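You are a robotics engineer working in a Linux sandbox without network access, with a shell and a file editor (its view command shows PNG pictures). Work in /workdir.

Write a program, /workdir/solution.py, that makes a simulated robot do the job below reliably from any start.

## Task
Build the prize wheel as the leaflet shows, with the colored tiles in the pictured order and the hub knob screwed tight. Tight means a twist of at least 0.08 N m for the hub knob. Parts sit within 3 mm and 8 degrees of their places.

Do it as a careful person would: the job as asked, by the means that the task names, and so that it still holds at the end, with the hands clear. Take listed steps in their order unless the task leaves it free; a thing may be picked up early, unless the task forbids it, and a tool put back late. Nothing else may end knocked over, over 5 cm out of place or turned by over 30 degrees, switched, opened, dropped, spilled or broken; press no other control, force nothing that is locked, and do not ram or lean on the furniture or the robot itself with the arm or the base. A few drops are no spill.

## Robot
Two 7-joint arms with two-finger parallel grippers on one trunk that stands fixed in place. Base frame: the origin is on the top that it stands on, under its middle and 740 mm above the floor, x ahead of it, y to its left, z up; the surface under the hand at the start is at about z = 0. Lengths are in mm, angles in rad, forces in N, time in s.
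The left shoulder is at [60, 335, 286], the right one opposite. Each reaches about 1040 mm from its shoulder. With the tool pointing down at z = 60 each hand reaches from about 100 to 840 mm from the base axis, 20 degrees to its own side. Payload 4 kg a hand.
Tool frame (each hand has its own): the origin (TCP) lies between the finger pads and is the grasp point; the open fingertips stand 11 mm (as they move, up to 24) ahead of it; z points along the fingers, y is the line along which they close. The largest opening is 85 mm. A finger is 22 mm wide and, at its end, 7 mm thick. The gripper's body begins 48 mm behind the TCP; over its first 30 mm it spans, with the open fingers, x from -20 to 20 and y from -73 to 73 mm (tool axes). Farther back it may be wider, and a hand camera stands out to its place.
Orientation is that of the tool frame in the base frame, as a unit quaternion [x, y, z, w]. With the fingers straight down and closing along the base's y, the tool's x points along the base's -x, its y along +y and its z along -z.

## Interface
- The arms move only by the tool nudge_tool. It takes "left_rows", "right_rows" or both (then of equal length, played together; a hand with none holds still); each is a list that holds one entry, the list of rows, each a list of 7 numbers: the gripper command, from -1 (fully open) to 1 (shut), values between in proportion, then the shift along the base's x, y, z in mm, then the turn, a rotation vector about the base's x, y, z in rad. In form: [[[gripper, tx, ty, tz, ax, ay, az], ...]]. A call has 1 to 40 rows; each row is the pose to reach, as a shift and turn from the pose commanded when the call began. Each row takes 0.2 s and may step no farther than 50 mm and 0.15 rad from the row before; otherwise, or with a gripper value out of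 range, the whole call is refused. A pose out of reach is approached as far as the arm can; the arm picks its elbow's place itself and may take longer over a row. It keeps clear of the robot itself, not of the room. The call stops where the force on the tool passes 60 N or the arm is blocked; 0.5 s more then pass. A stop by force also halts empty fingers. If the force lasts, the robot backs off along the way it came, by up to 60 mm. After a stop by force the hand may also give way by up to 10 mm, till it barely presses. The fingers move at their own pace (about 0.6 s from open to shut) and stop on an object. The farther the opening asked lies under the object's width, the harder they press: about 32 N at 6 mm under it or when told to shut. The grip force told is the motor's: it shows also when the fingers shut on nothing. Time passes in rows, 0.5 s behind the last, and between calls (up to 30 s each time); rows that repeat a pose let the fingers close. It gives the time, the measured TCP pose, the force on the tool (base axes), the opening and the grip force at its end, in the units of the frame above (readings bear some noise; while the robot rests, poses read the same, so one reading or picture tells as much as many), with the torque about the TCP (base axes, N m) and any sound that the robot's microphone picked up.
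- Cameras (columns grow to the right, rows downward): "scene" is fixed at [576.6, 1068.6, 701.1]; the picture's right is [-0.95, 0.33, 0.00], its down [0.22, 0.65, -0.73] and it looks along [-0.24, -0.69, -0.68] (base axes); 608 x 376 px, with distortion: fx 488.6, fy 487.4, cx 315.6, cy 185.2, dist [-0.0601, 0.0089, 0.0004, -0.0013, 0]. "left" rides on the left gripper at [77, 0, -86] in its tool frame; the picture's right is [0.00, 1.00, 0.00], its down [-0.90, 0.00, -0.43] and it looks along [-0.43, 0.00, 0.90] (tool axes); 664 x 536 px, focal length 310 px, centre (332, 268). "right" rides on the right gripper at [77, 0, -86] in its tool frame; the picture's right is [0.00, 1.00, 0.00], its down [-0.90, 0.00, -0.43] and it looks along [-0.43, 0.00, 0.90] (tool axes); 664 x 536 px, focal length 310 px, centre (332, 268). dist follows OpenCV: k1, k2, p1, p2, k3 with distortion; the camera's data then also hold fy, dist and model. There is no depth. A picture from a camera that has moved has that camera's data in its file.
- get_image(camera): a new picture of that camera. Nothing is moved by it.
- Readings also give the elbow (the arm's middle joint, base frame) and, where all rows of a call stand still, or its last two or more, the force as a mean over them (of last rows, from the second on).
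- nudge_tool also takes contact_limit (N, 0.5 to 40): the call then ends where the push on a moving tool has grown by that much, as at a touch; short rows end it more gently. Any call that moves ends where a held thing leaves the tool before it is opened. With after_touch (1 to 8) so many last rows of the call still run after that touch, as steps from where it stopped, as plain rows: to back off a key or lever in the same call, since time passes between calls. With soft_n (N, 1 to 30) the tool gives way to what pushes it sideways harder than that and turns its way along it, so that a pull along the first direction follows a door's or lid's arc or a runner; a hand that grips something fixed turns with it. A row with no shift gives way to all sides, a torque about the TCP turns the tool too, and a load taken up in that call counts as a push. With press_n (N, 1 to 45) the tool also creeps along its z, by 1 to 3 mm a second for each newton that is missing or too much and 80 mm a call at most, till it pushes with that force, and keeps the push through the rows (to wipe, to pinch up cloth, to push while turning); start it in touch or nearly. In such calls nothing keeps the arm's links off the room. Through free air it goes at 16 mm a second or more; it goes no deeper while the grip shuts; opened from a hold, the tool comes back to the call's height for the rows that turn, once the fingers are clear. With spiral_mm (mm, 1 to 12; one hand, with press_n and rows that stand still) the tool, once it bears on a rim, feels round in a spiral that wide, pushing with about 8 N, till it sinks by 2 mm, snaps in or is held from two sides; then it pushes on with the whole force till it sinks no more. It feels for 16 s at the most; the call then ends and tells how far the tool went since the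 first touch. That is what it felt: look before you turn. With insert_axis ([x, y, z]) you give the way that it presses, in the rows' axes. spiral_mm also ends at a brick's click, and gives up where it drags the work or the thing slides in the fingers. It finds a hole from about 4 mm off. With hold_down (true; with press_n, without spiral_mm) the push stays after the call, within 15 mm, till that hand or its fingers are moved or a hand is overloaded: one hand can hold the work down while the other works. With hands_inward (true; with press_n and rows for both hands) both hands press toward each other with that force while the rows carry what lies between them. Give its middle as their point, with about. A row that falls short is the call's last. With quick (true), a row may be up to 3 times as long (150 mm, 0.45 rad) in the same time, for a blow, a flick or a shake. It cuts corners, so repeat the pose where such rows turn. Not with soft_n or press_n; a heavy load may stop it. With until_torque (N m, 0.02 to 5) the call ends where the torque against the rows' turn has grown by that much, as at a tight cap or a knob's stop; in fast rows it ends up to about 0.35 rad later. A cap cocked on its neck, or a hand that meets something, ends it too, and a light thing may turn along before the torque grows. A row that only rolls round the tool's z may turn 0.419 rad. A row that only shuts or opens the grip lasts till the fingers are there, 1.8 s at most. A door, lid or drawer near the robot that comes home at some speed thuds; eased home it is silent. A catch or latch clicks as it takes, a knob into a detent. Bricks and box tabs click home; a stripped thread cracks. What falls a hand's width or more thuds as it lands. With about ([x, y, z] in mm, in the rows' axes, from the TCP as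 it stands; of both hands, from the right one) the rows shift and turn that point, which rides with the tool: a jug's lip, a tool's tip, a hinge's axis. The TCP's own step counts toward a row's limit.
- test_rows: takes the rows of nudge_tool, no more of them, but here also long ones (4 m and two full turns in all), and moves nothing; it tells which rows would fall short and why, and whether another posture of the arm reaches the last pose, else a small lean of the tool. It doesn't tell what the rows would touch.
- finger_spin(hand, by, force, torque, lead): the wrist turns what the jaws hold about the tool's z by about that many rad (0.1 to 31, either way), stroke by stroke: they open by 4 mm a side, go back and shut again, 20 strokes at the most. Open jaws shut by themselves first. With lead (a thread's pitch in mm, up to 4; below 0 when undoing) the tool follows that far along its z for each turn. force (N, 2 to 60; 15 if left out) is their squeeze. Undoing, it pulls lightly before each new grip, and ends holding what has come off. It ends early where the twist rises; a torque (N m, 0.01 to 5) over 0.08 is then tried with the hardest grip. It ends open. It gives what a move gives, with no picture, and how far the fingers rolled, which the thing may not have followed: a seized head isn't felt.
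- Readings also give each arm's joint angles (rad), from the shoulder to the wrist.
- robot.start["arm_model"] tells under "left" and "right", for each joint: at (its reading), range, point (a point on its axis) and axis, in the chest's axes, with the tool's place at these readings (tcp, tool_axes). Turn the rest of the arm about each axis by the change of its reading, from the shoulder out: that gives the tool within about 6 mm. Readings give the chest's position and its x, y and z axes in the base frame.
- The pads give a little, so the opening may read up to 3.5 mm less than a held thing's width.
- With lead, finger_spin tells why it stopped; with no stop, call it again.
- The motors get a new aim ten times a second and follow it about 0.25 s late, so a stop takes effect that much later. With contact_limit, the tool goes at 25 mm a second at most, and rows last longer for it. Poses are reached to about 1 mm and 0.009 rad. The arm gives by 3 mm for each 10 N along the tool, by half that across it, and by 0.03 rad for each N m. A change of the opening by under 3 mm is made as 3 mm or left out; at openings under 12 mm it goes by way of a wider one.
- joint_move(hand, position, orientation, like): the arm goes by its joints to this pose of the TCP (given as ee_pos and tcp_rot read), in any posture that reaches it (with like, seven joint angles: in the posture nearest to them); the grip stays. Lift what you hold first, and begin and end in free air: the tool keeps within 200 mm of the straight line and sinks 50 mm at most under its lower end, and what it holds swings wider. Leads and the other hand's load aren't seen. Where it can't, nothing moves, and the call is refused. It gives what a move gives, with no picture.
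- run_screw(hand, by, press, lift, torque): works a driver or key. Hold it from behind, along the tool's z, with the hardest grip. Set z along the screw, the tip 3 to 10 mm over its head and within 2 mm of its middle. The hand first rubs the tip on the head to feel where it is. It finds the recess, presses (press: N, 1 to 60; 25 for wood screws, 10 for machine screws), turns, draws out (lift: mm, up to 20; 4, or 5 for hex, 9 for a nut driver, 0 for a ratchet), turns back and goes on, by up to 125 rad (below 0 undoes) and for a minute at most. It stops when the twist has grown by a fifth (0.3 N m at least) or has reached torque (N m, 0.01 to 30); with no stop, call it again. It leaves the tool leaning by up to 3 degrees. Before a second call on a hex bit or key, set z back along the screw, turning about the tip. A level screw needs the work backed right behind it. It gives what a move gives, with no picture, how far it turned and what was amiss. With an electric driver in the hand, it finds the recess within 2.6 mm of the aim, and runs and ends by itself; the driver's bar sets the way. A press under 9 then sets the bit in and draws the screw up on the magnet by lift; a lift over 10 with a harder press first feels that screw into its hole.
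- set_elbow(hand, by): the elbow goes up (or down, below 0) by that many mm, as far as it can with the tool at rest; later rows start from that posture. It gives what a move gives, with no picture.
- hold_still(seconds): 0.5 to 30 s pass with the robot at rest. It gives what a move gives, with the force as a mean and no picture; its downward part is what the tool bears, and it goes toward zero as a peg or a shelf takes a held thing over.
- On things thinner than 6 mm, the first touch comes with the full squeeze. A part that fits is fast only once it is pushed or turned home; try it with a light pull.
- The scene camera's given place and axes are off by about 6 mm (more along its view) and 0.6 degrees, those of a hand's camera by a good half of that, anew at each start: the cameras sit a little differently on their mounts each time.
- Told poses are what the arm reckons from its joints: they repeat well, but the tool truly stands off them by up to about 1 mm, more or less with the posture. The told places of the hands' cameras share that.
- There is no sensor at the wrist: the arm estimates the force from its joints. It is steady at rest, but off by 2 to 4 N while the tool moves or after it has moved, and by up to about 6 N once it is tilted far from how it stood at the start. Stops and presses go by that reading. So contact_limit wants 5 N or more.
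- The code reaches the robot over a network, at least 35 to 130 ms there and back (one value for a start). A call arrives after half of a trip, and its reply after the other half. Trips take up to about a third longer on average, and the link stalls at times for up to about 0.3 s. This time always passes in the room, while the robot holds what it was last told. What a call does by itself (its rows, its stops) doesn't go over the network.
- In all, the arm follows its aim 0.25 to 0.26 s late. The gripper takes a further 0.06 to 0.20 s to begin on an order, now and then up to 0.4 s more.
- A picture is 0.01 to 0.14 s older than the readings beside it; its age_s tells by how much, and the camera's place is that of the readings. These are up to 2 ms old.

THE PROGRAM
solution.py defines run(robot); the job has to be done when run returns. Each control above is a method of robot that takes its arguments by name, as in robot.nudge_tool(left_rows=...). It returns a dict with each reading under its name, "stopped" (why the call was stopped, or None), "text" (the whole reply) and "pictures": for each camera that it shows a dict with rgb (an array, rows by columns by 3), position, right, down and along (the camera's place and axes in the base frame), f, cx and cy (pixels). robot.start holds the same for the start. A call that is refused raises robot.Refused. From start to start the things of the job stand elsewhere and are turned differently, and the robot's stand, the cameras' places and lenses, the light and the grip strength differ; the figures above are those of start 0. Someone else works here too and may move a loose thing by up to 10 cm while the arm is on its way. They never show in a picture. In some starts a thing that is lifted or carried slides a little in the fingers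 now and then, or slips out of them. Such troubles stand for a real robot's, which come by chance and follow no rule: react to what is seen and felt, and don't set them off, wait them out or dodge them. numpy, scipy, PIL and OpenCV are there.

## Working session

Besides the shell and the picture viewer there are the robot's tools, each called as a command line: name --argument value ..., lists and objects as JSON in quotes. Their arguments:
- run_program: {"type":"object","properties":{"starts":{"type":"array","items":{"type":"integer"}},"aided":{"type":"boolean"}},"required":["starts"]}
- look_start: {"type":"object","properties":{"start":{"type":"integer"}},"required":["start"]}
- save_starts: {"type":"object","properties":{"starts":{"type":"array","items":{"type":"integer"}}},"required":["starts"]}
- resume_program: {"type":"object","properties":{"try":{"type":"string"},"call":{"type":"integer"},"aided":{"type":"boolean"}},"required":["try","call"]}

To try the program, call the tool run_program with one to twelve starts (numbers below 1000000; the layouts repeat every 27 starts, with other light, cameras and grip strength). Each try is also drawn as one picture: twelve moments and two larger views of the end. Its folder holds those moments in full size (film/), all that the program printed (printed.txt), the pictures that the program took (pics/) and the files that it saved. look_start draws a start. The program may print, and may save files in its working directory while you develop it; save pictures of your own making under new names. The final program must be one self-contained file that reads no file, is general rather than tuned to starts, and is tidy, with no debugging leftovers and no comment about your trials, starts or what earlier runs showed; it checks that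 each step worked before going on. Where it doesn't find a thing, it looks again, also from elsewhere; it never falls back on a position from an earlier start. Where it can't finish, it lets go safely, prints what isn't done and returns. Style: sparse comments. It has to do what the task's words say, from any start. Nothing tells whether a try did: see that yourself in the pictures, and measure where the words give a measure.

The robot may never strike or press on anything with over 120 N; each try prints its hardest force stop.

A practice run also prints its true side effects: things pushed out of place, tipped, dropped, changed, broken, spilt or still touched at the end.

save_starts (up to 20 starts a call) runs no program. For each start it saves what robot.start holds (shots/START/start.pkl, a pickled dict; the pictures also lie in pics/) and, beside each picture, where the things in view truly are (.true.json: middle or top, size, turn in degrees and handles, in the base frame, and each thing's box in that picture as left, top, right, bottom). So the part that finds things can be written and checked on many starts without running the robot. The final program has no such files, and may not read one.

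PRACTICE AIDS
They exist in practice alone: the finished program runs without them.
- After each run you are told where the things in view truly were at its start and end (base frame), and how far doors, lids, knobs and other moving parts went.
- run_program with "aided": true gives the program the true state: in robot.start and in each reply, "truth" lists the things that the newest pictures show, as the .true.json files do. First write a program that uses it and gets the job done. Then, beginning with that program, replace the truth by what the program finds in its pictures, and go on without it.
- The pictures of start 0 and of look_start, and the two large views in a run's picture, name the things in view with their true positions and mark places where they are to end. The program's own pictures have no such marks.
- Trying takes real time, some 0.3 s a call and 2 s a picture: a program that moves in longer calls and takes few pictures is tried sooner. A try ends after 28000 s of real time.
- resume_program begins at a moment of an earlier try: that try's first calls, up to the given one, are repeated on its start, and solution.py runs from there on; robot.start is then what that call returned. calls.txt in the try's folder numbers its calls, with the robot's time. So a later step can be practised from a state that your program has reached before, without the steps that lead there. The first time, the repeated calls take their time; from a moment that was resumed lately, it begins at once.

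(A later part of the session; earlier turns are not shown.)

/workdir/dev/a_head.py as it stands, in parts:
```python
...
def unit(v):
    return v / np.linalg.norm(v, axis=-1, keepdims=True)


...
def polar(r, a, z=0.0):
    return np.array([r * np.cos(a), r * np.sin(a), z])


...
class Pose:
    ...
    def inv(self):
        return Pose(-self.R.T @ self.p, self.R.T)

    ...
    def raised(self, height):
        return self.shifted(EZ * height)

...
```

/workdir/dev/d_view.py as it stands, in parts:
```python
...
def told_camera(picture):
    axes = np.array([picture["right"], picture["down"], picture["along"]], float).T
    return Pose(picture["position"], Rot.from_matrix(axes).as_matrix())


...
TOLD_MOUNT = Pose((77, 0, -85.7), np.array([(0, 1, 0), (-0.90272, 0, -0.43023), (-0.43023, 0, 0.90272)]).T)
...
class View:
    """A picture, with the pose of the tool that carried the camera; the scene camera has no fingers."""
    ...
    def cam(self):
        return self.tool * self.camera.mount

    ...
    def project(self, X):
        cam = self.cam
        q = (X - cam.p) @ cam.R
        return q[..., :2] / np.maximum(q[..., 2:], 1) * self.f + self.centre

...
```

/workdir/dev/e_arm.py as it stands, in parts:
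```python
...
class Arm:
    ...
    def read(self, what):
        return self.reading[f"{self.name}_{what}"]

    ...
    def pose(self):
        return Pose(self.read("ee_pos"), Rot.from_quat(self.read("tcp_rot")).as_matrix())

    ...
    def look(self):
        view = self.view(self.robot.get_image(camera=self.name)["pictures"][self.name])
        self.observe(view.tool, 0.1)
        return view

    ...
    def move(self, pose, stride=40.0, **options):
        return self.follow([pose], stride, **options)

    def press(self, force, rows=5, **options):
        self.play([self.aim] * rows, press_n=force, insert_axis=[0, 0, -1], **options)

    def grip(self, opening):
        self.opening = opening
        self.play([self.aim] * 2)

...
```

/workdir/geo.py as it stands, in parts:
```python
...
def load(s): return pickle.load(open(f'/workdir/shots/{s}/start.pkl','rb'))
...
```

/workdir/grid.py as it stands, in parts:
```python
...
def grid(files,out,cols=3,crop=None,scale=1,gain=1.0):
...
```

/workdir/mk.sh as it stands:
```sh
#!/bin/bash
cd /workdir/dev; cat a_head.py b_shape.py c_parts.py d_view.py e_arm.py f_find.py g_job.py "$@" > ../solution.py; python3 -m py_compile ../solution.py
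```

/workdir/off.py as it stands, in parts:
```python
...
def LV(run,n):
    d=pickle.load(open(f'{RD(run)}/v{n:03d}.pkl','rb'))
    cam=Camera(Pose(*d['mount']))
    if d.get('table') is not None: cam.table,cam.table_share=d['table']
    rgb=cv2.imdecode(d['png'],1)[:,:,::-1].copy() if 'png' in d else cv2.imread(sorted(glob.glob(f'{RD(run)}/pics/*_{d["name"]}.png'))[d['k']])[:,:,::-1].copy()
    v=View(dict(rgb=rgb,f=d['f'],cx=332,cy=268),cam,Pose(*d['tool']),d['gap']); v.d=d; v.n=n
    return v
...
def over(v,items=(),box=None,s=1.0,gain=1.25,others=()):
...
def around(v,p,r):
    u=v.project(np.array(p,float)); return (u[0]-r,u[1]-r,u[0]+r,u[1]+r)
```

```bash
cd /workdir && cat > dev/x3.py <<'E'
np.set_printoptions(precision=2, suppress=True, linewidth=170)
def run(robot):
    a=Arm(robot,'left')
    def show(t): print(t,a.reading['time'],a.pose.p,a.read('ft_force'),a.gap,a.reading['stopped'])
    a.grip(32); a.move(a.aim.raised(12)); a.look(); a.grip(12); show('closed'); a.look()
    for f in (8,15,22,30,38,45):
        a.press(f,8); show(f)
    a.look()
    a.grip(30); a.move(a.aim.raised(70)); a.look()
E
cd dev; cat a_head.py b_shape.py c_parts.py d_view.py e_arm.py x3.py > ../solution.py
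```

```text
(no output)
```

resume_program --try "011_start0" --call 39

```text
start 0: the program ran to its end; ended at 87 s after 15 calls; force stops 0; side effects: none; picture: runs/015_start0/film.png
truly, at the start (base frame, mm): prize wheel foot middle [359.0, 322.0, 36.0], turned -147.0 degrees; ball bearing middle [427.0, 662.0, 19.0], turned -135.0 degrees; wooden wheel middle [587.0, 496.0, 16.0], turned -135.0 degrees; prize tile middle [274.0, 154.0, 7.0], turned -134.0 degrees; brass peg middle [470.0, 647.0, 27.0], turned -135.0 degrees; prize tile middle [144.0, 273.0, 7.0], turned -152.0 degrees; brass peg middle [442.0, 619.0, 27.0], turned -135.0 degrees; prize tile middle [103.0, 104.0, 7.0], turned -122.0 degrees; brass peg middle [414.0, 590.0, 27.0], turned -135.0 degrees; prize tile middle [187.0, 53.0, 7.0], turned -113.0 degrees; brass peg middle [385.0, 562.0, 27.0], turned -135.0 degrees; prize tile middle [193.0, 186.0, 7.0], turned -147.0 degrees; brass peg middle [357.0, 534.0, 27.0], turned -135.0 degrees; prize tile middle [28.0, 210.0, 7.0], turned -120.0 degrees; brass peg middle [329.0, 506.0, 27.0], turned -135.0 degrees; nylon washer middle [391.0, 627.0, 17.0], turned -135.0 degrees
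truly, at the end (base frame, mm): prize wheel foot middle [359.0, 322.0, 36.0], turned -147.0 degrees; ball bearing middle [388.0, 341.0, 22.0], turned -142.0 degrees; wooden wheel middle [587.0, 496.0, 16.0], turned -135.0 degrees; prize tile middle [274.0, 154.0, 7.0], turned -134.0 degrees; brass peg middle [470.0, 647.0, 27.0], turned -135.0 degrees; prize tile middle [144.0, 273.0, 7.0], turned -152.0 degrees; brass peg middle [442.0, 619.0, 27.0], turned -135.0 degrees; prize tile middle [103.0, 104.0, 7.0], turned -122.0 degrees; brass peg middle [414.0, 590.0, 27.0], turned -135.0 degrees; prize tile middle [187.0, 53.0, 7.0], turned -113.0 degrees; brass peg middle [385.0, 562.0, 27.0], turned -135.0 degrees; prize tile middle [193.0, 186.0, 7.0], turned -147.0 degrees; brass peg middle [357.0, 534.0, 27.0], turned -135.0 degrees; prize tile middle [28.0, 210.0, 7.0], turned -120.0 degrees; brass peg middle [329.0, 506.0, 27.0], turned -135.0 degrees; nylon washer middle [391.0, 627.0, 17.0], turned -135.0 degrees
closed 70.1 [387.6 340.3  96.2] [1.2, -0.9, -0.1] 11.7 None
8 72.5 [387.6 341.   89.2] [0.4, -1.1, 6.9] 11.7 None
15 74.7 [387.7 340.9  88.8] [-1.7, -0.5, 14.4] 11.7 None
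22 76.9 [387.7 340.8  87.6] [-3.6, -0.2, 21.6] 11.7 None
30 79.1 [387.6 340.7  79.9] [-5.2, -1.3, 25.0] 11.7 None
38 81.3 [387.7 340.7  59.8] [-3.7, 1.1, 25.8] 12.0 None
45 83.5 [387.7 340.2  49. ] [-6.7, -0.8, 45.5] 12.7 None
```

```bash
cd /workdir && cat > t1.py <<'E'
from off import *
import json
v0=LV('011',15)
def L(f,gap=21.3):
    p=json.load(open(f[:-4]+'.json')); p['rgb']=cv2.imread(f)[:,:,::-1].copy()
    return View(p,v0.camera,told_camera(p)*TOLD_MOUNT.inv(),gap)
ims=[]
for f in sorted(glob.glob('runs/015*/pics/*_left.png'))[-2:]:
    v=L(f,20.5)
    ims.append(over(v,[],around(v,(387,341,25),60),5,gain=2.2))
v=LV('011',15); ims.append(over(v,[],around(v,(387,341,25),60),5,gain=2.2))
grid(ims,'v/a.png',cols=3,scale=.8)
E
python3 t1.py
```

```text
(no output)
```

View /workdir/v/a.png

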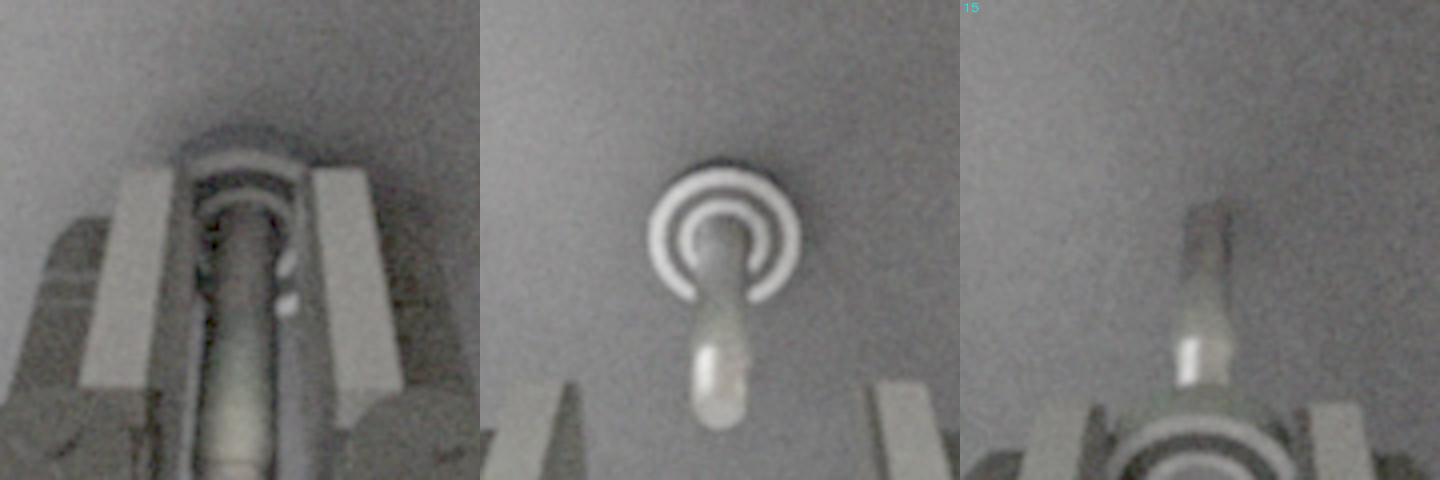

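```bash
cd /workdir && cat > t1.py <<'E'
from off import *
ims=[]
for n in (5,6,15):
    v=LV('011',n)
    d=unit((v.cam.p-[387.1,341,0])*[1,1,0])
    b=[int(max(x,0)) for x in around(v,(387,341,25),30)]
    im=over(v,[],b,8,gain=2.4)
    for z,c in ((13,(0,0,255)),(17,(0,255,0))):
        for a in np.arange(0,6.28,.5):
            q=(v.project(np.array([387.1,341,z])+polar(4,a))-b[:2]+.5)*8-.5; cv2.circle(im,(int(q[0]),int(q[1])),1,c,-1)
    ims.append(im)
grid(ims,'v/a.png',cols=3)
E
python3 t1.py
```

```text
(no output)
```

View /workdir/v/a.png

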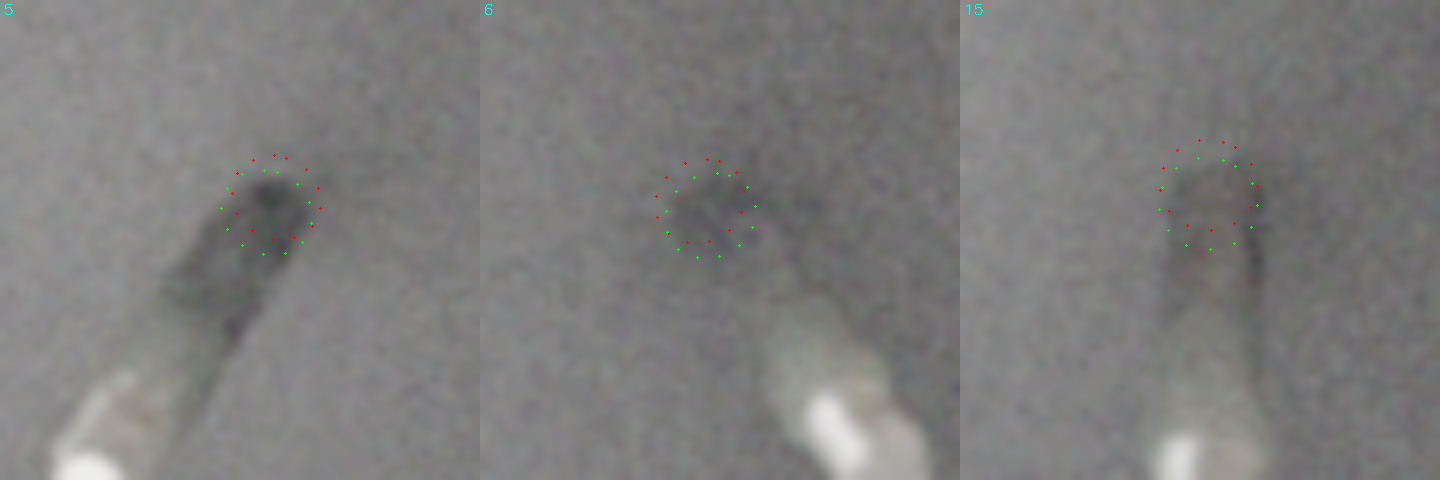

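```bash
cd /workdir; ls; ls dev; wc -l dev/*.py; cat dev/mk.sh; cat dev/a_head.py dev/b_shape.py dev/c_parts.py
```

```text
P6.pkl
__pycache__
col.py
col2.py
dev
dev_old
geo.py
grid.py
m1.py
m2.py
m3.py
meas.py
mk.sh
mont.py
off.py
pics
runs
shots
solution.py
start0
t.txt
t1.py
tr.py
v
a_head.py
b_shape.py
base.py
c_parts.py
d_view.py
dbg.py
e1.py
e_arm.py
f_find.py
g_job.py
kin.py
x1.py
x2.py
x3.py
  102 dev/a_head.py
  118 dev/b_shape.py
   46 dev/base.py
  107 dev/c_parts.py
  194 dev/d_view.py
   48 dev/dbg.py
   33 dev/e1.py
  176 dev/e_arm.py
   92 dev/f_find.py
  473 dev/g_job.py
   65 dev/kin.py
   64 dev/x1.py
   16 dev/x2.py
    9 dev/x3.py
 1543 total
"""Builds the prize wheel: bearing, wheel, tiles, pegs, washer, knob, post, pointer."""
from dataclasses import dataclass
from functools import cached_property, lru_cache
from itertools import product

import cv2
import numpy as np
from scipy.spatial.transform import Rotation as Rot

PI = np.pi
EX, EY, EZ = np.eye(3)


# ---------------------------------------------------------------- geometry

def rotm(v):
    return cv2.Rodrigues(np.asarray(v, float))[0]


def rotv(R):
    return Rot.from_matrix(R).as_rotvec()


def wrap(a, period=2 * PI):
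    return (a + period / 2) % period - period / 2


def unit(v):
    return v / np.linalg.norm(v, axis=-1, keepdims=True)


def norm(v):
    return float(np.linalg.norm(v))


def heading(v):
    return float(np.arctan2(v[1], v[0]))


def polar(r, a, z=0.0):
    return np.array([r * np.cos(a), r * np.sin(a), z])


def swing(a, b):
    """The least rotation that takes the direction a to b."""
    axis = np.cross(a, b)
    if norm(axis) < 1e-9:
        return np.eye(3) if a @ b > 0 else rotm(PI * unit(np.cross(a, [0.6, 0.8, 0.1])))
    return rotm(unit(axis) * np.arctan2(norm(axis), a @ b))


class Pose:
    def __init__(self, p=(0, 0, 0), R=None):
        self.p = np.array(p, float)
        self.R = np.eye(3) if R is None else np.array(R, float)

    def __call__(self, X):
        return np.asarray(X, float) @ self.R.T + self.p

    def __mul__(self, other):
        return Pose(self(other.p), self.R @ other.R)

    def inv(self):
        return Pose(-self.R.T @ self.p, self.R.T)

    def shifted(self, d):
        return Pose(self.p + d, self.R)

    def raised(self, height):
        return self.shifted(EZ * height)

    def turned(self, R, about=None):
        about = self.p if about is None else about
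        return Pose(about + R @ (self.p - about), R @ self.R)

    @property
    def yaw(self):
        return heading(self.R[:, 0])

    @property
    def axis(self):
        return self.R[:, 2]

    @property
    def tilt(self):
        return float(np.arccos(np.clip(self.R[2, 2], -1, 1)))

    def levelled(self):
        return self.turned(swing(self.axis, EZ))


def between(a, b, s):
    return Pose(a.p + s * (b.p - a.p), rotm(s * rotv(b.R @ a.R.T)) @ a.R)


def angle(a, b):
    return norm(rotv(a.R @ b.R.T))


def flat(x, y, z, yaw=0.0):
    return Pose((x, y, z), rotm(EZ * yaw))


# ---------------------------------------------------------------- shapes

class Shape:
    """A part as convex solids, and the edges by which it is found in a picture."""

    def __init__(self, step=1.5):
        self.step = step
        self.solids, self.barrels = [], []
        self.points, self.tangents, self.weights = np.zeros((0, 3)), np.zeros((0, 3)), np.zeros(0)

    def add(self, points, tangents, weight):
        if weight:
            self.points = np.r_[self.points, points]
            self.tangents = np.r_[self.tangents, np.broadcast_to(tangents, points.shape)]
            self.weights = np.r_[self.weights, np.full(len(points), weight)]
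        return self

    def line(self, a, b, weight=1.0):
        a, b = np.array(a, float), np.array(b, float)
        n = max(1, round(norm(b - a) / self.step))
        return self.add(a + (b - a) * ((np.arange(n) + 0.5) / n)[:, None], unit(b - a), weight)

    def loop(self, corners, z, weight=1.0):
        for a, b in zip(corners, np.roll(corners, -1, 0)):
            self.line([*a, z], [*b, z], weight)
        return self

    def ring(self, r, z, at=(0, 0), weight=1.0):
        a = np.linspace(0, 2 * PI, max(16, round(2 * PI * r / self.step)), endpoint=False)
        c, s = np.cos(a), np.sin(a)
        return self.add(np.c_[at[0] + r * c, at[1] + r * s, 0 * a + z], np.c_[-s, c, 0 * a], weight)

    def solid(self, corners, z0, z1):
        corners = np.array(corners, float)
        side = unit(np.roll(corners, -1, 0) - corners)
        normals = np.c_[side[:, 1], -side[:, 0], np.zeros(len(side))]
        offsets = (normals[:, :2] * corners).sum(1)
        hull = np.r_[np.c_[corners, 0 * offsets + z0], np.c_[corners, 0 * offsets + z1]]
        self.solids.append((np.r_[normals, [EZ, -EZ]], np.r_[offsets, z1, -z0], hull))
        return self

    def prism(self, corners, z0, z1, top=1.0, bottom=1.0, sides=1.0):
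        for c in corners:
            self.line([*c, z0], [*c, z1], sides)
        return self.solid(corners, z0, z1).loop(corners, z1, top).loop(corners, z0, bottom)

    def cylinder(self, r, z0, z1, at=(0, 0), top=1.0, bottom=1.0, sides=1.0):
        if sides:
            self.barrels.append((np.array([*at, 0.0]), r, z0, z1, sides))
        return self.solid(polygon(r, 24) + at, z0, z1).ring(r, z1, at, top).ring(r, z0, at, bottom)

    def hides(self, points, eye):
        """Which of the points a solid hides from the eye (both in the shape's frame)."""
        hidden = np.zeros(len(points), bool)
        rays = eye - points
        for normals, offsets, _ in self.solids:
            room = offsets - 0.08 - points @ normals.T
            rate = rays @ normals.T
            t = room / np.where(np.abs(rate) < 1e-9, 1e-9, rate)
            hidden |= np.where(rate < 0, t, 0).max(1) < np.where(rate >= 0, t, 1).min(1)
        return hidden

    def edges(self, eye):
        P, T, W = [self.points], [self.tangents], [self.weights]
        for at, r, z0, z1, weight in self.barrels:
            d = (eye - at)[:2]
            if norm(d) > 2 * r:
                n = max(2, round((z1 - z0) / self.step))
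                z = z0 + (z1 - z0) * (np.arange(n) + 0.5) / n
                for sign in (-1, 1):
                    P.append(at + polar(r, heading(d) + sign * np.arccos(r / norm(d))) + z[:, None] * EZ)
                    T.append(np.tile(EZ, (n, 1)))
                    W.append(np.full(n, weight))
        P, T, W = np.concatenate(P), np.concatenate(T), np.concatenate(W)
        seen = ~self.hides(P, eye)
        return P[seen], T[seen], W[seen]

    @cached_property
    def cloud(self):
        return np.concatenate([self.points[::2], *(hull for _, _, hull in self.solids)])

    @cached_property
    def radius(self):
        return float(np.linalg.norm(self.cloud, axis=1).max())

    @cached_property
    def middle(self):
        return (self.cloud.min(0) + self.cloud.max(0)) / 2

    @cached_property
    def extent(self):
        return float(np.linalg.norm(self.cloud - self.middle, axis=1).max())

    def distance(self, points):
        """About how far the nearest of the points is from the solids; below 0 inside them."""
        return min((points @ normals.T - offsets).max(1).min() for normals, offsets, _ in self.solids)


def polygon(r, n):
    a = np.arange(n) * 2 * PI / n
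    return r * np.c_[np.cos(a), np.sin(a)]


def box(x0, x1, y0, y1):
    return np.array([(x0, y0), (x1, y0), (x1, y1), (x0, y1)], float)



def clearance(shape, pose, others, most=12.0):
    """The room between a shape and the table or the other shapes."""
    points = pose(shape.cloud)
    room = min(most, points[:, 2].min())
    for other, at in others:
        near = points[np.linalg.norm(points - at.p, axis=1) < other.radius + 3 * most]
        if len(near):
            room = min(room, other.distance(at.inv()(near)), shape.distance((pose.inv() * at)(other.cloud)))
    return float(room)

# ---------------------------------------------------------------- the kit

# The leaflet's view from above, counter-clockwise from the pointer.
TILE_ORDER = ("pink", "blue", "yellow", "purple", "green", "orange")

FOOT_TOP, ARM_TOP, SHOULDER, AXLE_TOP, POST_HOLE = 14.0, 18.0, 57.5, 73.0, 126.0
POCKET_FLOOR, RIM_TOP, SOCKET_TOP, HUB_TOP, SOCKET_CIRCLE, TILE_CIRCLE = 5.0, 10.0, 17.0, 32.0, 92.5, 59.5
PEG_SLOTS = [(x, 0) for x in range(-100, 101, 40)]
STUDS = [(80, 42), (30, 42), (-30, 42)]


def foot_shape():
    s = Shape(2.5).cylinder(74.8, 0, FOOT_TOP, bottom=0.3, sides=0)
    s.prism(box(70, 143.8, -17.9, 17.9), 0, ARM_TOP, bottom=0.3)
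    s.step = 1.2
    s.loop(box(-4.4, 4.4, -4.4, 4.4) + (POST_HOLE, 0), ARM_TOP)
    s.cylinder(3.9, FOOT_TOP, SHOULDER, top=0, bottom=0, sides=0.5)
    return s.cylinder(3, SHOULDER, AXLE_TOP, bottom=0, top=0.5)


def wheel_shape():
    s = Shape(3).solid(polygon(100, 24), 0, POCKET_FLOOR).ring(100, RIM_TOP).ring(84.7, RIM_TOP, weight=0.5)
    s.step = 1.4
    s.cylinder(17, POCKET_FLOOR, HUB_TOP, bottom=0.3, sides=0.5).ring(4.25, HUB_TOP)
    for at in polygon(SOCKET_CIRCLE, 6):
        s.cylinder(6.75, RIM_TOP, SOCKET_TOP, at, bottom=0, sides=0).ring(3.2, SOCKET_TOP, at)
    return s


def tile_shape():
    a = np.radians(np.linspace(-28.7, 28.7, 9))
    outline = np.r_[[(35.1, -17.8)], 83.8 * np.c_[np.cos(a), np.sin(a)], [(35.1, 17.8)]]
    return Shape(1.5).prism(outline - (TILE_CIRCLE, 0), -6.5, 6.5, sides=0)


def post_shape():
    s = Shape(1.2).prism(box(-6.8, 6.8, -6.8, 6.8), -28, 28)
    tenon = box(-4, 4, -4, 4)
    return s.prism(tenon, 28, 39.4, bottom=0).prism(tenon, -39.4, -28, top=0)


def pointer_shape():
    s = Shape(1).prism([(-46, -0.6), (-12, -11.8), (11.8, -11.8), (11.8, 11.8), (-12, 11.8), (-46, 0.6)], -5.9, 5.9)
    return s.loop(box(-4.35, 4.35, -4.35, 4.35), 5.9).loop(box(-4.35, 4.35, -4.35, 4.35), -5.9)


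def annulus(outer, half, *faces):
    s = Shape(0.9).cylinder(outer, -half, half)
    for r in faces:
        s.ring(r, half).ring(r, -half)
    return s


def long_rack_shape():
    s = Shape(3).prism(box(-138, 130, -24.5, 62), 0, 8, bottom=0.3, sides=0)
    s.step = 1.2
    for at in PEG_SLOTS:
        s.cylinder(7.5, 8, 20, at, bottom=0, sides=0)
    for at in STUDS:
        s.solid(polygon(6, 8) + at, 8, 15).solid(polygon(2.7, 8) + at, 15, 25)
    return s


FOOT, WHEEL, TILE, POST, POINTER = foot_shape(), wheel_shape(), tile_shape(), post_shape(), pointer_shape()
BEARING = annulus(10.9, 3.5, 9.3, 6.0, 4.2)
WASHER = annulus(13.0, 2.0, 4.4)
PEG = Shape(0.8).cylinder(2.95, -19, 11, top=0, bottom=0.5).cylinder(4.7, 11, 18.6, top=0.6)
KNOB = Shape(1).cylinder(8.9, -13, 2, top=0).cylinder(14.9, 2, 12).ring(3, -13)
LONG_RACK = long_rack_shape()
SHORT_RACK = Shape(2).prism(box(-72.5, 72.5, -21, 21), 0, 16, bottom=0.5)
ARM_BASE = Shape(10).cylinder(58, -290, 70)


def tip_reach(gap):
    """How far the fingertips stand ahead of the TCP."""
    return float(np.sqrt(57.15 ** 2 - (gap / 2 - 6) ** 2) - 32.85)


def pads_shape(gap):
    s, tip = Shape(1), tip_reach(gap)
    for side in (-1, 1):
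        inner, outer = side * gap / 2, side * (gap / 2 + 6.6)
        s.solid(box(-11, 11, *sorted((inner, outer))), tip - 37.3, tip)
        for x, y in ((11, inner), (11, outer), (-11, inner)):
            s.line((x, y, tip - 36), (x, y, tip - 6))
        s.line((-6, inner, tip), (6, inner, tip)).line((-10, inner, tip - 37.3), (10, inner, tip - 37.3))
        s.line((11, inner, tip - 37.3), (11, outer, tip - 37.3))
    return s


@lru_cache(None)
def hand_shape(gap, margin=0.0, camera=True):
    s, tip = Shape(2), tip_reach(gap)
    for side in (-1, 1):
        def span(a, b):
            return sorted((side * (gap / 2 + a), side * (gap / 2 + b)))
        s.prism(box(-11 - margin, 11 + margin, *span(-margin, 6.6 + margin)), tip - 38, tip - 3.5 + margin, 0, 0)
        s.prism(box(-8 - margin, 8 + margin, *span(-margin, 6.6 + margin)), tip - 3.5, tip + margin, 1, 0, 0)
        s.prism(box(-9, 9, *span(6, 14)), tip - 38, tip - 7, 0, 0)
        s.solid(box(-15, 15, *span(1, 22)), tip - 48, tip - 36)
        s.solid(box(-21, 21, *sorted((side * (gap / 2 - 3), side * min(gap / 2 + 42, 76)))), -90, tip - 44)
    s.step = 10
    s.prism(box(-38, 38, -45, 45), -130, -58, 1, 0)
    if camera:
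        s.prism(box(30, 102, -25, 25), -120, -70, 1, 0).prism(polygon(50, 8), -340, -130, 0, 0)
    return scat: dev/mk.sh: No such file or directory
```

```bash
cd /workdir; cat dev/d_view.py dev/e_arm.py
```

```text
# ---------------------------------------------------------------- pictures

def sample(image, uv):
    uv = uv.astype(np.float32)
    return cv2.remap(image, uv[..., 0], uv[..., 1], cv2.INTER_LINEAR, borderMode=cv2.BORDER_CONSTANT)


def told_camera(picture):
    axes = np.array([picture["right"], picture["down"], picture["along"]], float).T
    return Pose(picture["position"], Rot.from_matrix(axes).as_matrix())


# Log(R/G), log(B/G) and log(G), each less that of the table.
COLOURS = {
    "table": (0, 0, 0), "wood": (0.28, -0.19, 0), "brown": (0.42, -0.08, -0.9), "black": (0.11, 0.17, -0.9),
    "white": (0.12, 0.15, 0.3), "pink": (0.66, 0.39, -0.3), "red": (1.0, 0.15, -0.9), "orange": (0.68, -0.5, -0.2),
    "yellow": (0.28, -0.75, 0), "green": (-0.34, -0.37, -0.2), "teal": (-0.75, 0.15, -0.1),
    "blue": (-0.24, 0.64, -0.6), "purple": (0.46, 0.73, -0.9)}
TOLD_MOUNT = Pose((77, 0, -85.7), np.array([(0, 1, 0), (-0.90272, 0, -0.43023), (-0.43023, 0, 0.90272)]).T)


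class Camera:
    def __init__(self, mount):
        self.mount = mount
        self.table, self.table_share = np.zeros(3), 0.0

    def classify(self, rgb):
        """The index in COLOURS of each pixel; the green table serves as the colour reference."""
        log = np.log(cv2.GaussianBlur(rgb.astype(np.float32), (0, 0), 0.8) + 4)
        tones = np.dstack([log[..., 0] - log[..., 1], log[..., 2] - log[..., 1], log[..., 1]])
        some = tones[::4, ::4].reshape(-1, 3)
        greens = some[(some[:, 0] + some[:, 1] < -0.08) & (some[:, 0] < 0.03) & (some[:, 2] > 4.1)]
        if len(greens):
            greens = greens[np.abs(greens - np.median(greens, 0))[:, :2].max(1) < 0.08]
        if len(greens) / len(some) > min(self.table_share, 0.15):
            self.table, self.table_share = np.median(greens, 0), len(greens) / len(some)
        weights = np.float32([1, 1, 0.15])
        known = np.float32(list(COLOURS.values())) * weights
        return (((tones - np.float32(self.table)) * weights) @ known.T - (known ** 2).sum(1) / 2).argmax(2)


class View:
    """A picture, with the pose of the tool that carried the camera; the scene camera has no fingers."""

    def __init__(self, picture, camera, tool, gap=None):
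        self.rgb, self.camera, self.tool, self.gap = picture["rgb"], camera, tool, gap
        self.f, self.centre = picture["f"], np.array([picture["cx"], picture["cy"]]) - 0.5
        self.size = np.array(self.rgb.shape[1::-1])
        if "dist" in picture:
            before, after = (np.array([[self.f, 0, self.centre[0]], [0, fy, self.centre[1]], [0, 0, 1]])
                             for fy in (picture["fy"], self.f))
            self.rgb = cv2.undistort(self.rgb, before, np.array(picture["dist"], float), None, after)
        self.lab = cv2.GaussianBlur(cv2.cvtColor(self.rgb.astype(np.float32) / 255, cv2.COLOR_RGB2Lab), (0, 0), 0.7)
        self.hand = Shape() if gap is None else hand_shape(round(max(gap, 0) * 2) / 2, 0.8, False)

    @property
    def cam(self):
        return self.tool * self.camera.mount

    @cached_property
    def labels(self):
        return self.camera.classify(self.rgb)

    @cached_property
    def unhidden(self):
        return 1 - self.silhouette(self.hand, self.tool, np.zeros(2), 1, self.size)

    def coloured(self, colours):
        return np.isin(self.labels, [list(COLOURS).index(c) for c in colours]).astype(np.uint8) & self.unhidden

    def silhouette(self, shape, pose, corner, scale, size):
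        mask = np.zeros(tuple(size[::-1]), np.uint8)
        for _, _, hull in shape.solids:
            uv = np.clip((self.project(pose(hull)) - corner) * scale, -2e4, 2e4)
            cv2.fillConvexPoly(mask, cv2.convexHull(np.round(uv * 16).astype(np.int32)), 1, cv2.LINE_8, 4)
        return mask

    def project(self, X):
        cam = self.cam
        q = (X - cam.p) @ cam.R
        return q[..., :2] / np.maximum(q[..., 2:], 1) * self.f + self.centre

    def rays(self, uv):
        xy = (np.asarray(uv, float) - self.centre) / self.f
        return unit(np.concatenate([xy, np.ones_like(xy[..., :1])], -1) @ self.cam.R.T)

    def on_level(self, uv, z):
        d, eye = self.rays(uv), self.cam.p
        return eye + d * (z - eye[2]) / np.minimum(d[..., 2:], -0.05)

    def sees(self, X, others=()):
        uv = self.project(X)
        seen = ((uv > 4) & (uv < self.size - 5)).all(1)
        for shape, pose in ((self.hand, self.tool), *others):
            back = pose.inv()
            seen[seen] = ~shape.hides(back(X[seen]), back(self.cam.p))
        return seen

    def nearest_edges(self, uv, normal, span):
        """Offset along each normal to the best edge in the picture, and that edge's contrast."""
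        t = np.arange(-span - 1, span + 1.01, 0.5)
        along = np.c_[-normal[:, 1], normal[:, 0]]
        lines = [sample(self.lab, (uv + s * along)[:, None] + t[None, :, None] * normal[:, None]) for s in (-1, 0, 1)]
        profile = sum(lines) / 3
        slope = np.linalg.norm(profile[:, 3:] - profile[:, :-3], axis=2) / 1.5
        t = t[1:-2] + 0.25
        mid = slope[:, 1:-1]
        peak = (mid >= slope[:, :-2]) & (mid > slope[:, 2:])
        score = np.where(peak, np.minimum(mid, 12) * np.exp(-0.5 * (t[1:-1] / (0.7 * span)) ** 2), 0)
        k, i = score.argmax(1) + 1, np.arange(len(uv))
        a, b, c = slope[i, k - 1], slope[i, k], slope[i, k + 1]
        offset = t[k] + 0.25 * (a - c) / np.minimum(a - 2 * b + c, -1e-6)
        found = score.max(1) > 0
        return np.where(found, offset, span), np.where(found, b, 0)

    def match(self, shape, pose, span, others=()):
        """Edge points of a part, the gradients of their picture offsets, these offsets and their weights."""
        cam = self.cam
        P, T, W = shape.edges(pose.inv()(cam.p))
        X, T = pose(P), T @ pose.R.T
        seen = self.sees(X, others)
        X, T, W = X[seen], T[seen], W[seen]
        if not len(X):
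            return X, X, W, W, W
        uv = self.project(X)
        along = unit(self.project(X + 0.05 * T) - uv + 1e-12)
        normal = np.c_[-along[:, 1], along[:, 0]]
        offset, contrast = self.nearest_edges(uv, normal, span)
        q = (X - cam.p) @ cam.R
        gradient = np.c_[normal, -(normal * q[:, :2]).sum(1) / q[:, 2]] * self.f / q[:, 2:] @ cam.R.T
        return X, gradient, offset, W * np.clip((contrast - 0.8) / 3, 0, 1), W


def robust_step(J, offset, weight, prior, pull, span):
    step = np.zeros(J.shape[1])
    for _ in range(5):
        w = weight / (1 + ((offset - J @ step) / (0.3 * span)) ** 2)
        step = np.linalg.solve(J.T @ (J * w[:, None]) + prior, J.T @ (w * offset) + prior @ pull)
    return step


COARSE, FINE = (10, 7, 5, 3, 2, 1.5), (4, 3, 2, 1.5)


def fit(views, shape, pose, sigma, spans=FINE, others=(), axes=None, anchor=None):
    """Refines a pose on the edges in the views. sigma: how far it may shift (mm) and turn (rad) along the axes.

    The result carries its support, the share of visible edges that were found, and their count.
    """
    axes = np.eye(3) if axes is None else axes
    anchor = anchor or pose
    prior = np.diag(1 / np.maximum(sigma, 1e-5) ** 2)
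    support = count = 0
    for span in spans:
        X, G, offset, weight, full = (np.concatenate(a) for a in zip(*(v.match(shape, pose, span, others) for v in views)))
        count = len(X)
        if count < 12:
            support = 0
            break
        J = np.c_[G @ axes, np.cross(X - pose.p, G) @ axes]
        pull = np.r_[(anchor.p - pose.p) @ axes, rotv(anchor.R @ pose.R.T) @ axes]
        step = robust_step(J, offset, weight, prior, pull, span)
        pose = pose.turned(rotm(axes @ step[3:])).shifted(axes @ step[:3])
        support = float((np.minimum(2 * weight, full) * (np.abs(offset - J @ step) < 0.8)).sum() / full.sum())
    pose = Pose(pose.p, pose.R)
    pose.support, pose.count = support, count
    return pose


def calibrate(camera, views, shape=None, pose=None, spans=FINE):
    """Fits the camera's mount to the finger pads and, if given, to a level part seen from several sides."""
    prior = np.diag(1 / np.array([5, 5, 5, 0.008, 0.008, 0.008, 20, 20, 2, 0.3]) ** 2)
    support = 0
    for span in spans:
        rows = []
        for v in views:
            hand = v.hand
            for part, at, moves in ((pads_shape(v.gap), v.tool, 0), (shape, pose, 1)):
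                v.hand = hand if moves else Shape()
                if part is not None:
                    X, G, offset, weight, full = v.match(part, at, span)
                    J = np.c_[-G @ v.tool.R, -np.cross(X - v.cam.p, G) @ v.tool.R,
                              moves * G, moves * np.cross(X - at.p, G)[:, 2]]
                    rows.append((J, offset, weight, full))
        J, offset, weight, full = (np.concatenate(a) for a in zip(*rows))
        pull = np.r_[TOLD_MOUNT.p - camera.mount.p, rotv(TOLD_MOUNT.R @ camera.mount.R.T), 0, 0, 0, 0]
        step = robust_step(J, offset, weight, prior, pull, span)
        camera.mount = camera.mount.turned(rotm(step[3:6])).shifted(step[:3])
        if shape is not None:
            pose = pose.turned(rotm(EZ * step[9])).shifted(step[6:9])
        support = float((np.minimum(2 * weight, full) * (np.abs(offset - J @ step) < 0.8)).sum() / full.sum())
    return pose, support


# ---------------------------------------------------------------- arms

CRUISE, OVERHEAD = 100.0, 320.0  # heights that clear the kit, and the leaflet too


class Trouble(Exception):
    """A step did not work out."""


def hand_down(p, yaw, lean=0.0):
    """The tool pointing down, its camera looking toward yaw; a positive lean raises the camera."""
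    return Pose(p, rotm(EZ * yaw) @ np.diag([-1.0, 1, -1]) @ rotm(EY * lean))


class Kinematics:
    def __init__(self, start, hand):
        model = start["arm_model"][hand]
        chest = Pose(start["chest position"], Rot.from_matrix(np.array(start["chest axes"]).T).as_matrix())
        self.zero, self.limits = np.array(model["at"]), np.array(model["range"])
        self.points, self.axes = chest(model["point"]), unit(np.array(model["axis"]) @ chest.R.T)
        self.tool = chest * Pose(model["tcp"], Rot.from_matrix(np.array(model["tool_axes"]).T).as_matrix())
        self.shoulder = np.r_[self.points[0, :2], self.points[1, 2]]
        self.upper = norm(self.points[3] - self.points[1])
        self.fore = norm(self.points[5] - self.points[3])
        self.hand = norm(self.tool.p - self.points[5])

    def forward(self, q):
        R, t, points, axes = np.eye(3), np.zeros(3), [], []
        for p, a, angle in zip(self.points, self.axes, q - self.zero):
            points.append(R @ p + t)
            axes.append(R @ a)
            S = rotm(a * angle)
            t, R = t + R @ (p - S @ p), R @ S
        return Pose(t, R) * self.tool, np.array(points), np.array(axes)

    def solve(self, pose, margin=0.08):
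        """Joint angles for a pose with the elbow up, or None where that is out of reach."""
        wrist = pose.p - self.hand * pose.axis - self.shoulder
        c = (wrist @ wrist - self.upper ** 2 - self.fore ** 2) / (2 * self.upper * self.fore)
        if not np.cos(self.limits[3, 1]) < c < 0.93:
            return None
        bend = np.arccos(c)
        lift = np.arccos(wrist[2] / norm(wrist)) - np.arctan2(self.fore * np.sin(bend), self.upper + self.fore * c)
        q = np.array([heading(wrist) * self.axes[0, 2], lift, 0, bend, 0, max(PI - lift - bend, 0.3), 0])
        at, _, axes = self.forward(q)
        q[6] = np.arctan2(np.cross(at.R[:, 0], pose.R[:, 0]) @ axes[6], at.R[:, 0] @ pose.R[:, 0])
        free = [0, 1, 3, 4, 5, 6]
        for _ in range(25):
            at, points, axes = self.forward(q)
            error = np.r_[(pose.p - at.p) / 300, rotv(pose.R @ at.R.T)]
            if np.abs(error).max() < 1e-3:
                q = wrap(q)
                room = np.minimum(q - self.limits[:, 0], self.limits[:, 1] - q) * [1, 1, 1, 3, 1, 1, 1]
                return q if room.min() > margin and q[5] > 0.15 else None
            J = np.c_[np.cross(axes, at.p - points) / 300, axes].T[:, free]
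            step = np.linalg.solve(J.T @ J + 1e-4 * np.eye(6), J.T @ error)
            q[free] += step / max(1, np.abs(step).max() / 0.4)
        return None


class Arm:
    def __init__(self, robot, hand):
        self.robot, self.name, self.reading = robot, hand, robot.start
        self.kin, self.camera = Kinematics(robot.start, hand), Camera(TOLD_MOUNT)
        self.aim, self.doubt = self.pose, 1.0
        self.opening = 85.0
        self.load = self.held = None

    def read(self, what):
        return self.reading[f"{self.name}_{what}"]

    @property
    def pose(self):
        return Pose(self.read("ee_pos"), Rot.from_quat(self.read("tcp_rot")).as_matrix())

    @property
    def gap(self):
        return self.read("finger_gap")

    @property
    def joints(self):
        return np.array(self.read("joint angles"))

    def observe(self, pose, variance):
        """Blends a measured pose into the commanded one, from which the rows count."""
        if norm(pose.p - self.aim.p) > 2.5 or angle(pose, self.aim) > 0.025:
            self.doubt = 100.0
        gain = self.doubt / (self.doubt + variance)
        self.aim, self.doubt = between(self.aim, pose, gain), (1 - gain) * self.doubt + 0.004

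    def view(self, picture):
        return View(picture, self.camera, told_camera(picture) * TOLD_MOUNT.inv(), self.gap)

    def look(self):
        view = self.view(self.robot.get_image(camera=self.name)["pictures"][self.name])
        self.observe(view.tool, 0.1)
        return view

    def call(self, control, **arguments):
        self.reading = getattr(self.robot, control)(**arguments)
        self.aim, self.doubt = self.pose, 0.6
        return self.reading["text"]

    def play(self, poses, **options):
        """One call through the poses; tells whether it was stopped."""
        aim, doubt, grip = self.aim, self.doubt, float(np.clip(1 - self.opening / 42.5, -1, 1))
        rows = [[grip, *map(float, p.p - aim.p), *map(float, rotv(p.R @ aim.R.T))] for p in poses]
        self.call("nudge_tool", **{f"{self.name}_rows": [rows]}, **options)
        if not self.reading["stopped"] and "press_n" not in options:
            self.aim, self.doubt = poses[-1], doubt
            self.observe(self.pose, 0.3)
        return bool(self.reading["stopped"])

    def follow(self, path, stride=40.0, **options):
        """Goes along a list of poses at an even pace, easing in and out; tells whether it was stopped."""
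        path = [self.aim, *path]
        cost = [max(norm(b.p - a.p) / stride, angle(a, b) / 0.125, 1e-6) for a, b in zip(path, path[1:])]
        total = np.r_[0, np.cumsum(cost)]
        pace = np.ones(int(np.ceil(total[-1] + 1)))
        pace[[0, -1]] = 0.5
        poses = []
        for s in np.cumsum(pace) / pace.sum() * total[-1]:
            i = min(np.searchsorted(total, s) - 1, len(path) - 2)
            poses.append(between(path[i], path[i + 1], (s - total[i]) / (total[i + 1] - total[i])))
        while poses:
            if norm(poses[0].p - self.aim.p) > 49 or angle(poses[0], self.aim) > 0.148:
                return True
            count = next((i for i, p in enumerate(poses[:40]) if angle(p, self.aim) > 2.9), 40)
            if self.play(poses[:count], **options):
                return True
            poses = poses[count:]
        return False

    def move(self, pose, stride=40.0, **options):
        return self.follow([pose], stride, **options)

    def press(self, force, rows=5, **options):
        self.play([self.aim] * rows, press_n=force, insert_axis=[0, 0, -1], **options)

    def grip(self, opening):
        self.opening = opening
        self.play([self.aim] * 2)

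    def holds(self, part):
        return abs(self.gap - part.width) < 4

    def above(self, pose, height):
        """The pose, raised until the hand and its load are clear of that height."""
        lowest = pose(hand_shape(30).cloud)[:, 2].min()
        if self.load:
            lowest = min(lowest, (pose * self.held)(self.load.shape.cloud)[:, 2].min())
        return pose.raised(max(height - lowest, 0))

    def travel(self, goal, height=CRUISE):
        """Up to the height, across without passing the wrist's stop, and down to the goal."""
        start, end = self.above(self.aim, height), self.above(goal, height)
        start = start.raised(max(end.p[2] - start.p[2], 0) * (end.p[2] > 250))
        end = end.raised(max(start.p[2] - end.p[2], 0) * (start.p[2] > 250))
        q0, q1 = self.joints, self.kin.solve(goal, 0)
        if q1 is None:
            raise Trouble("a pose is out of reach")
        steps = np.linspace(0, 1, 21)
        chain = [self.kin.forward(q0 + s * (q1 - q0))[0] for s in steps]
        turns = [rotv(p.R @ c.R.T) for p, c in ((start, chain[0]), (end, chain[-1]))]
        path = []
        for s, c in zip(steps, chain):
            p = c.p + (1 - s) * (start.p - chain[0].p) + s * (end.p - chain[-1].p)
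            p[2] = (1 - s) * start.p[2] + s * end.p[2]
            R = rotm((1 - s) * turns[0] + s * turns[1]) @ c.R
            path.append(Pose(p, swing(R[:, 2], unit((1 - s) * start.axis + s * end.axis)) @ R))
        stopped = self.follow([*path, goal])
        if self.load and not self.holds(self.load):
            raise Trouble(f"the {self.load.name} slipped out")
        if stopped or norm(self.pose.p - goal.p) > 6 or angle(self.pose, goal) > 0.06:
            raise Trouble("the arm did not get there")
```

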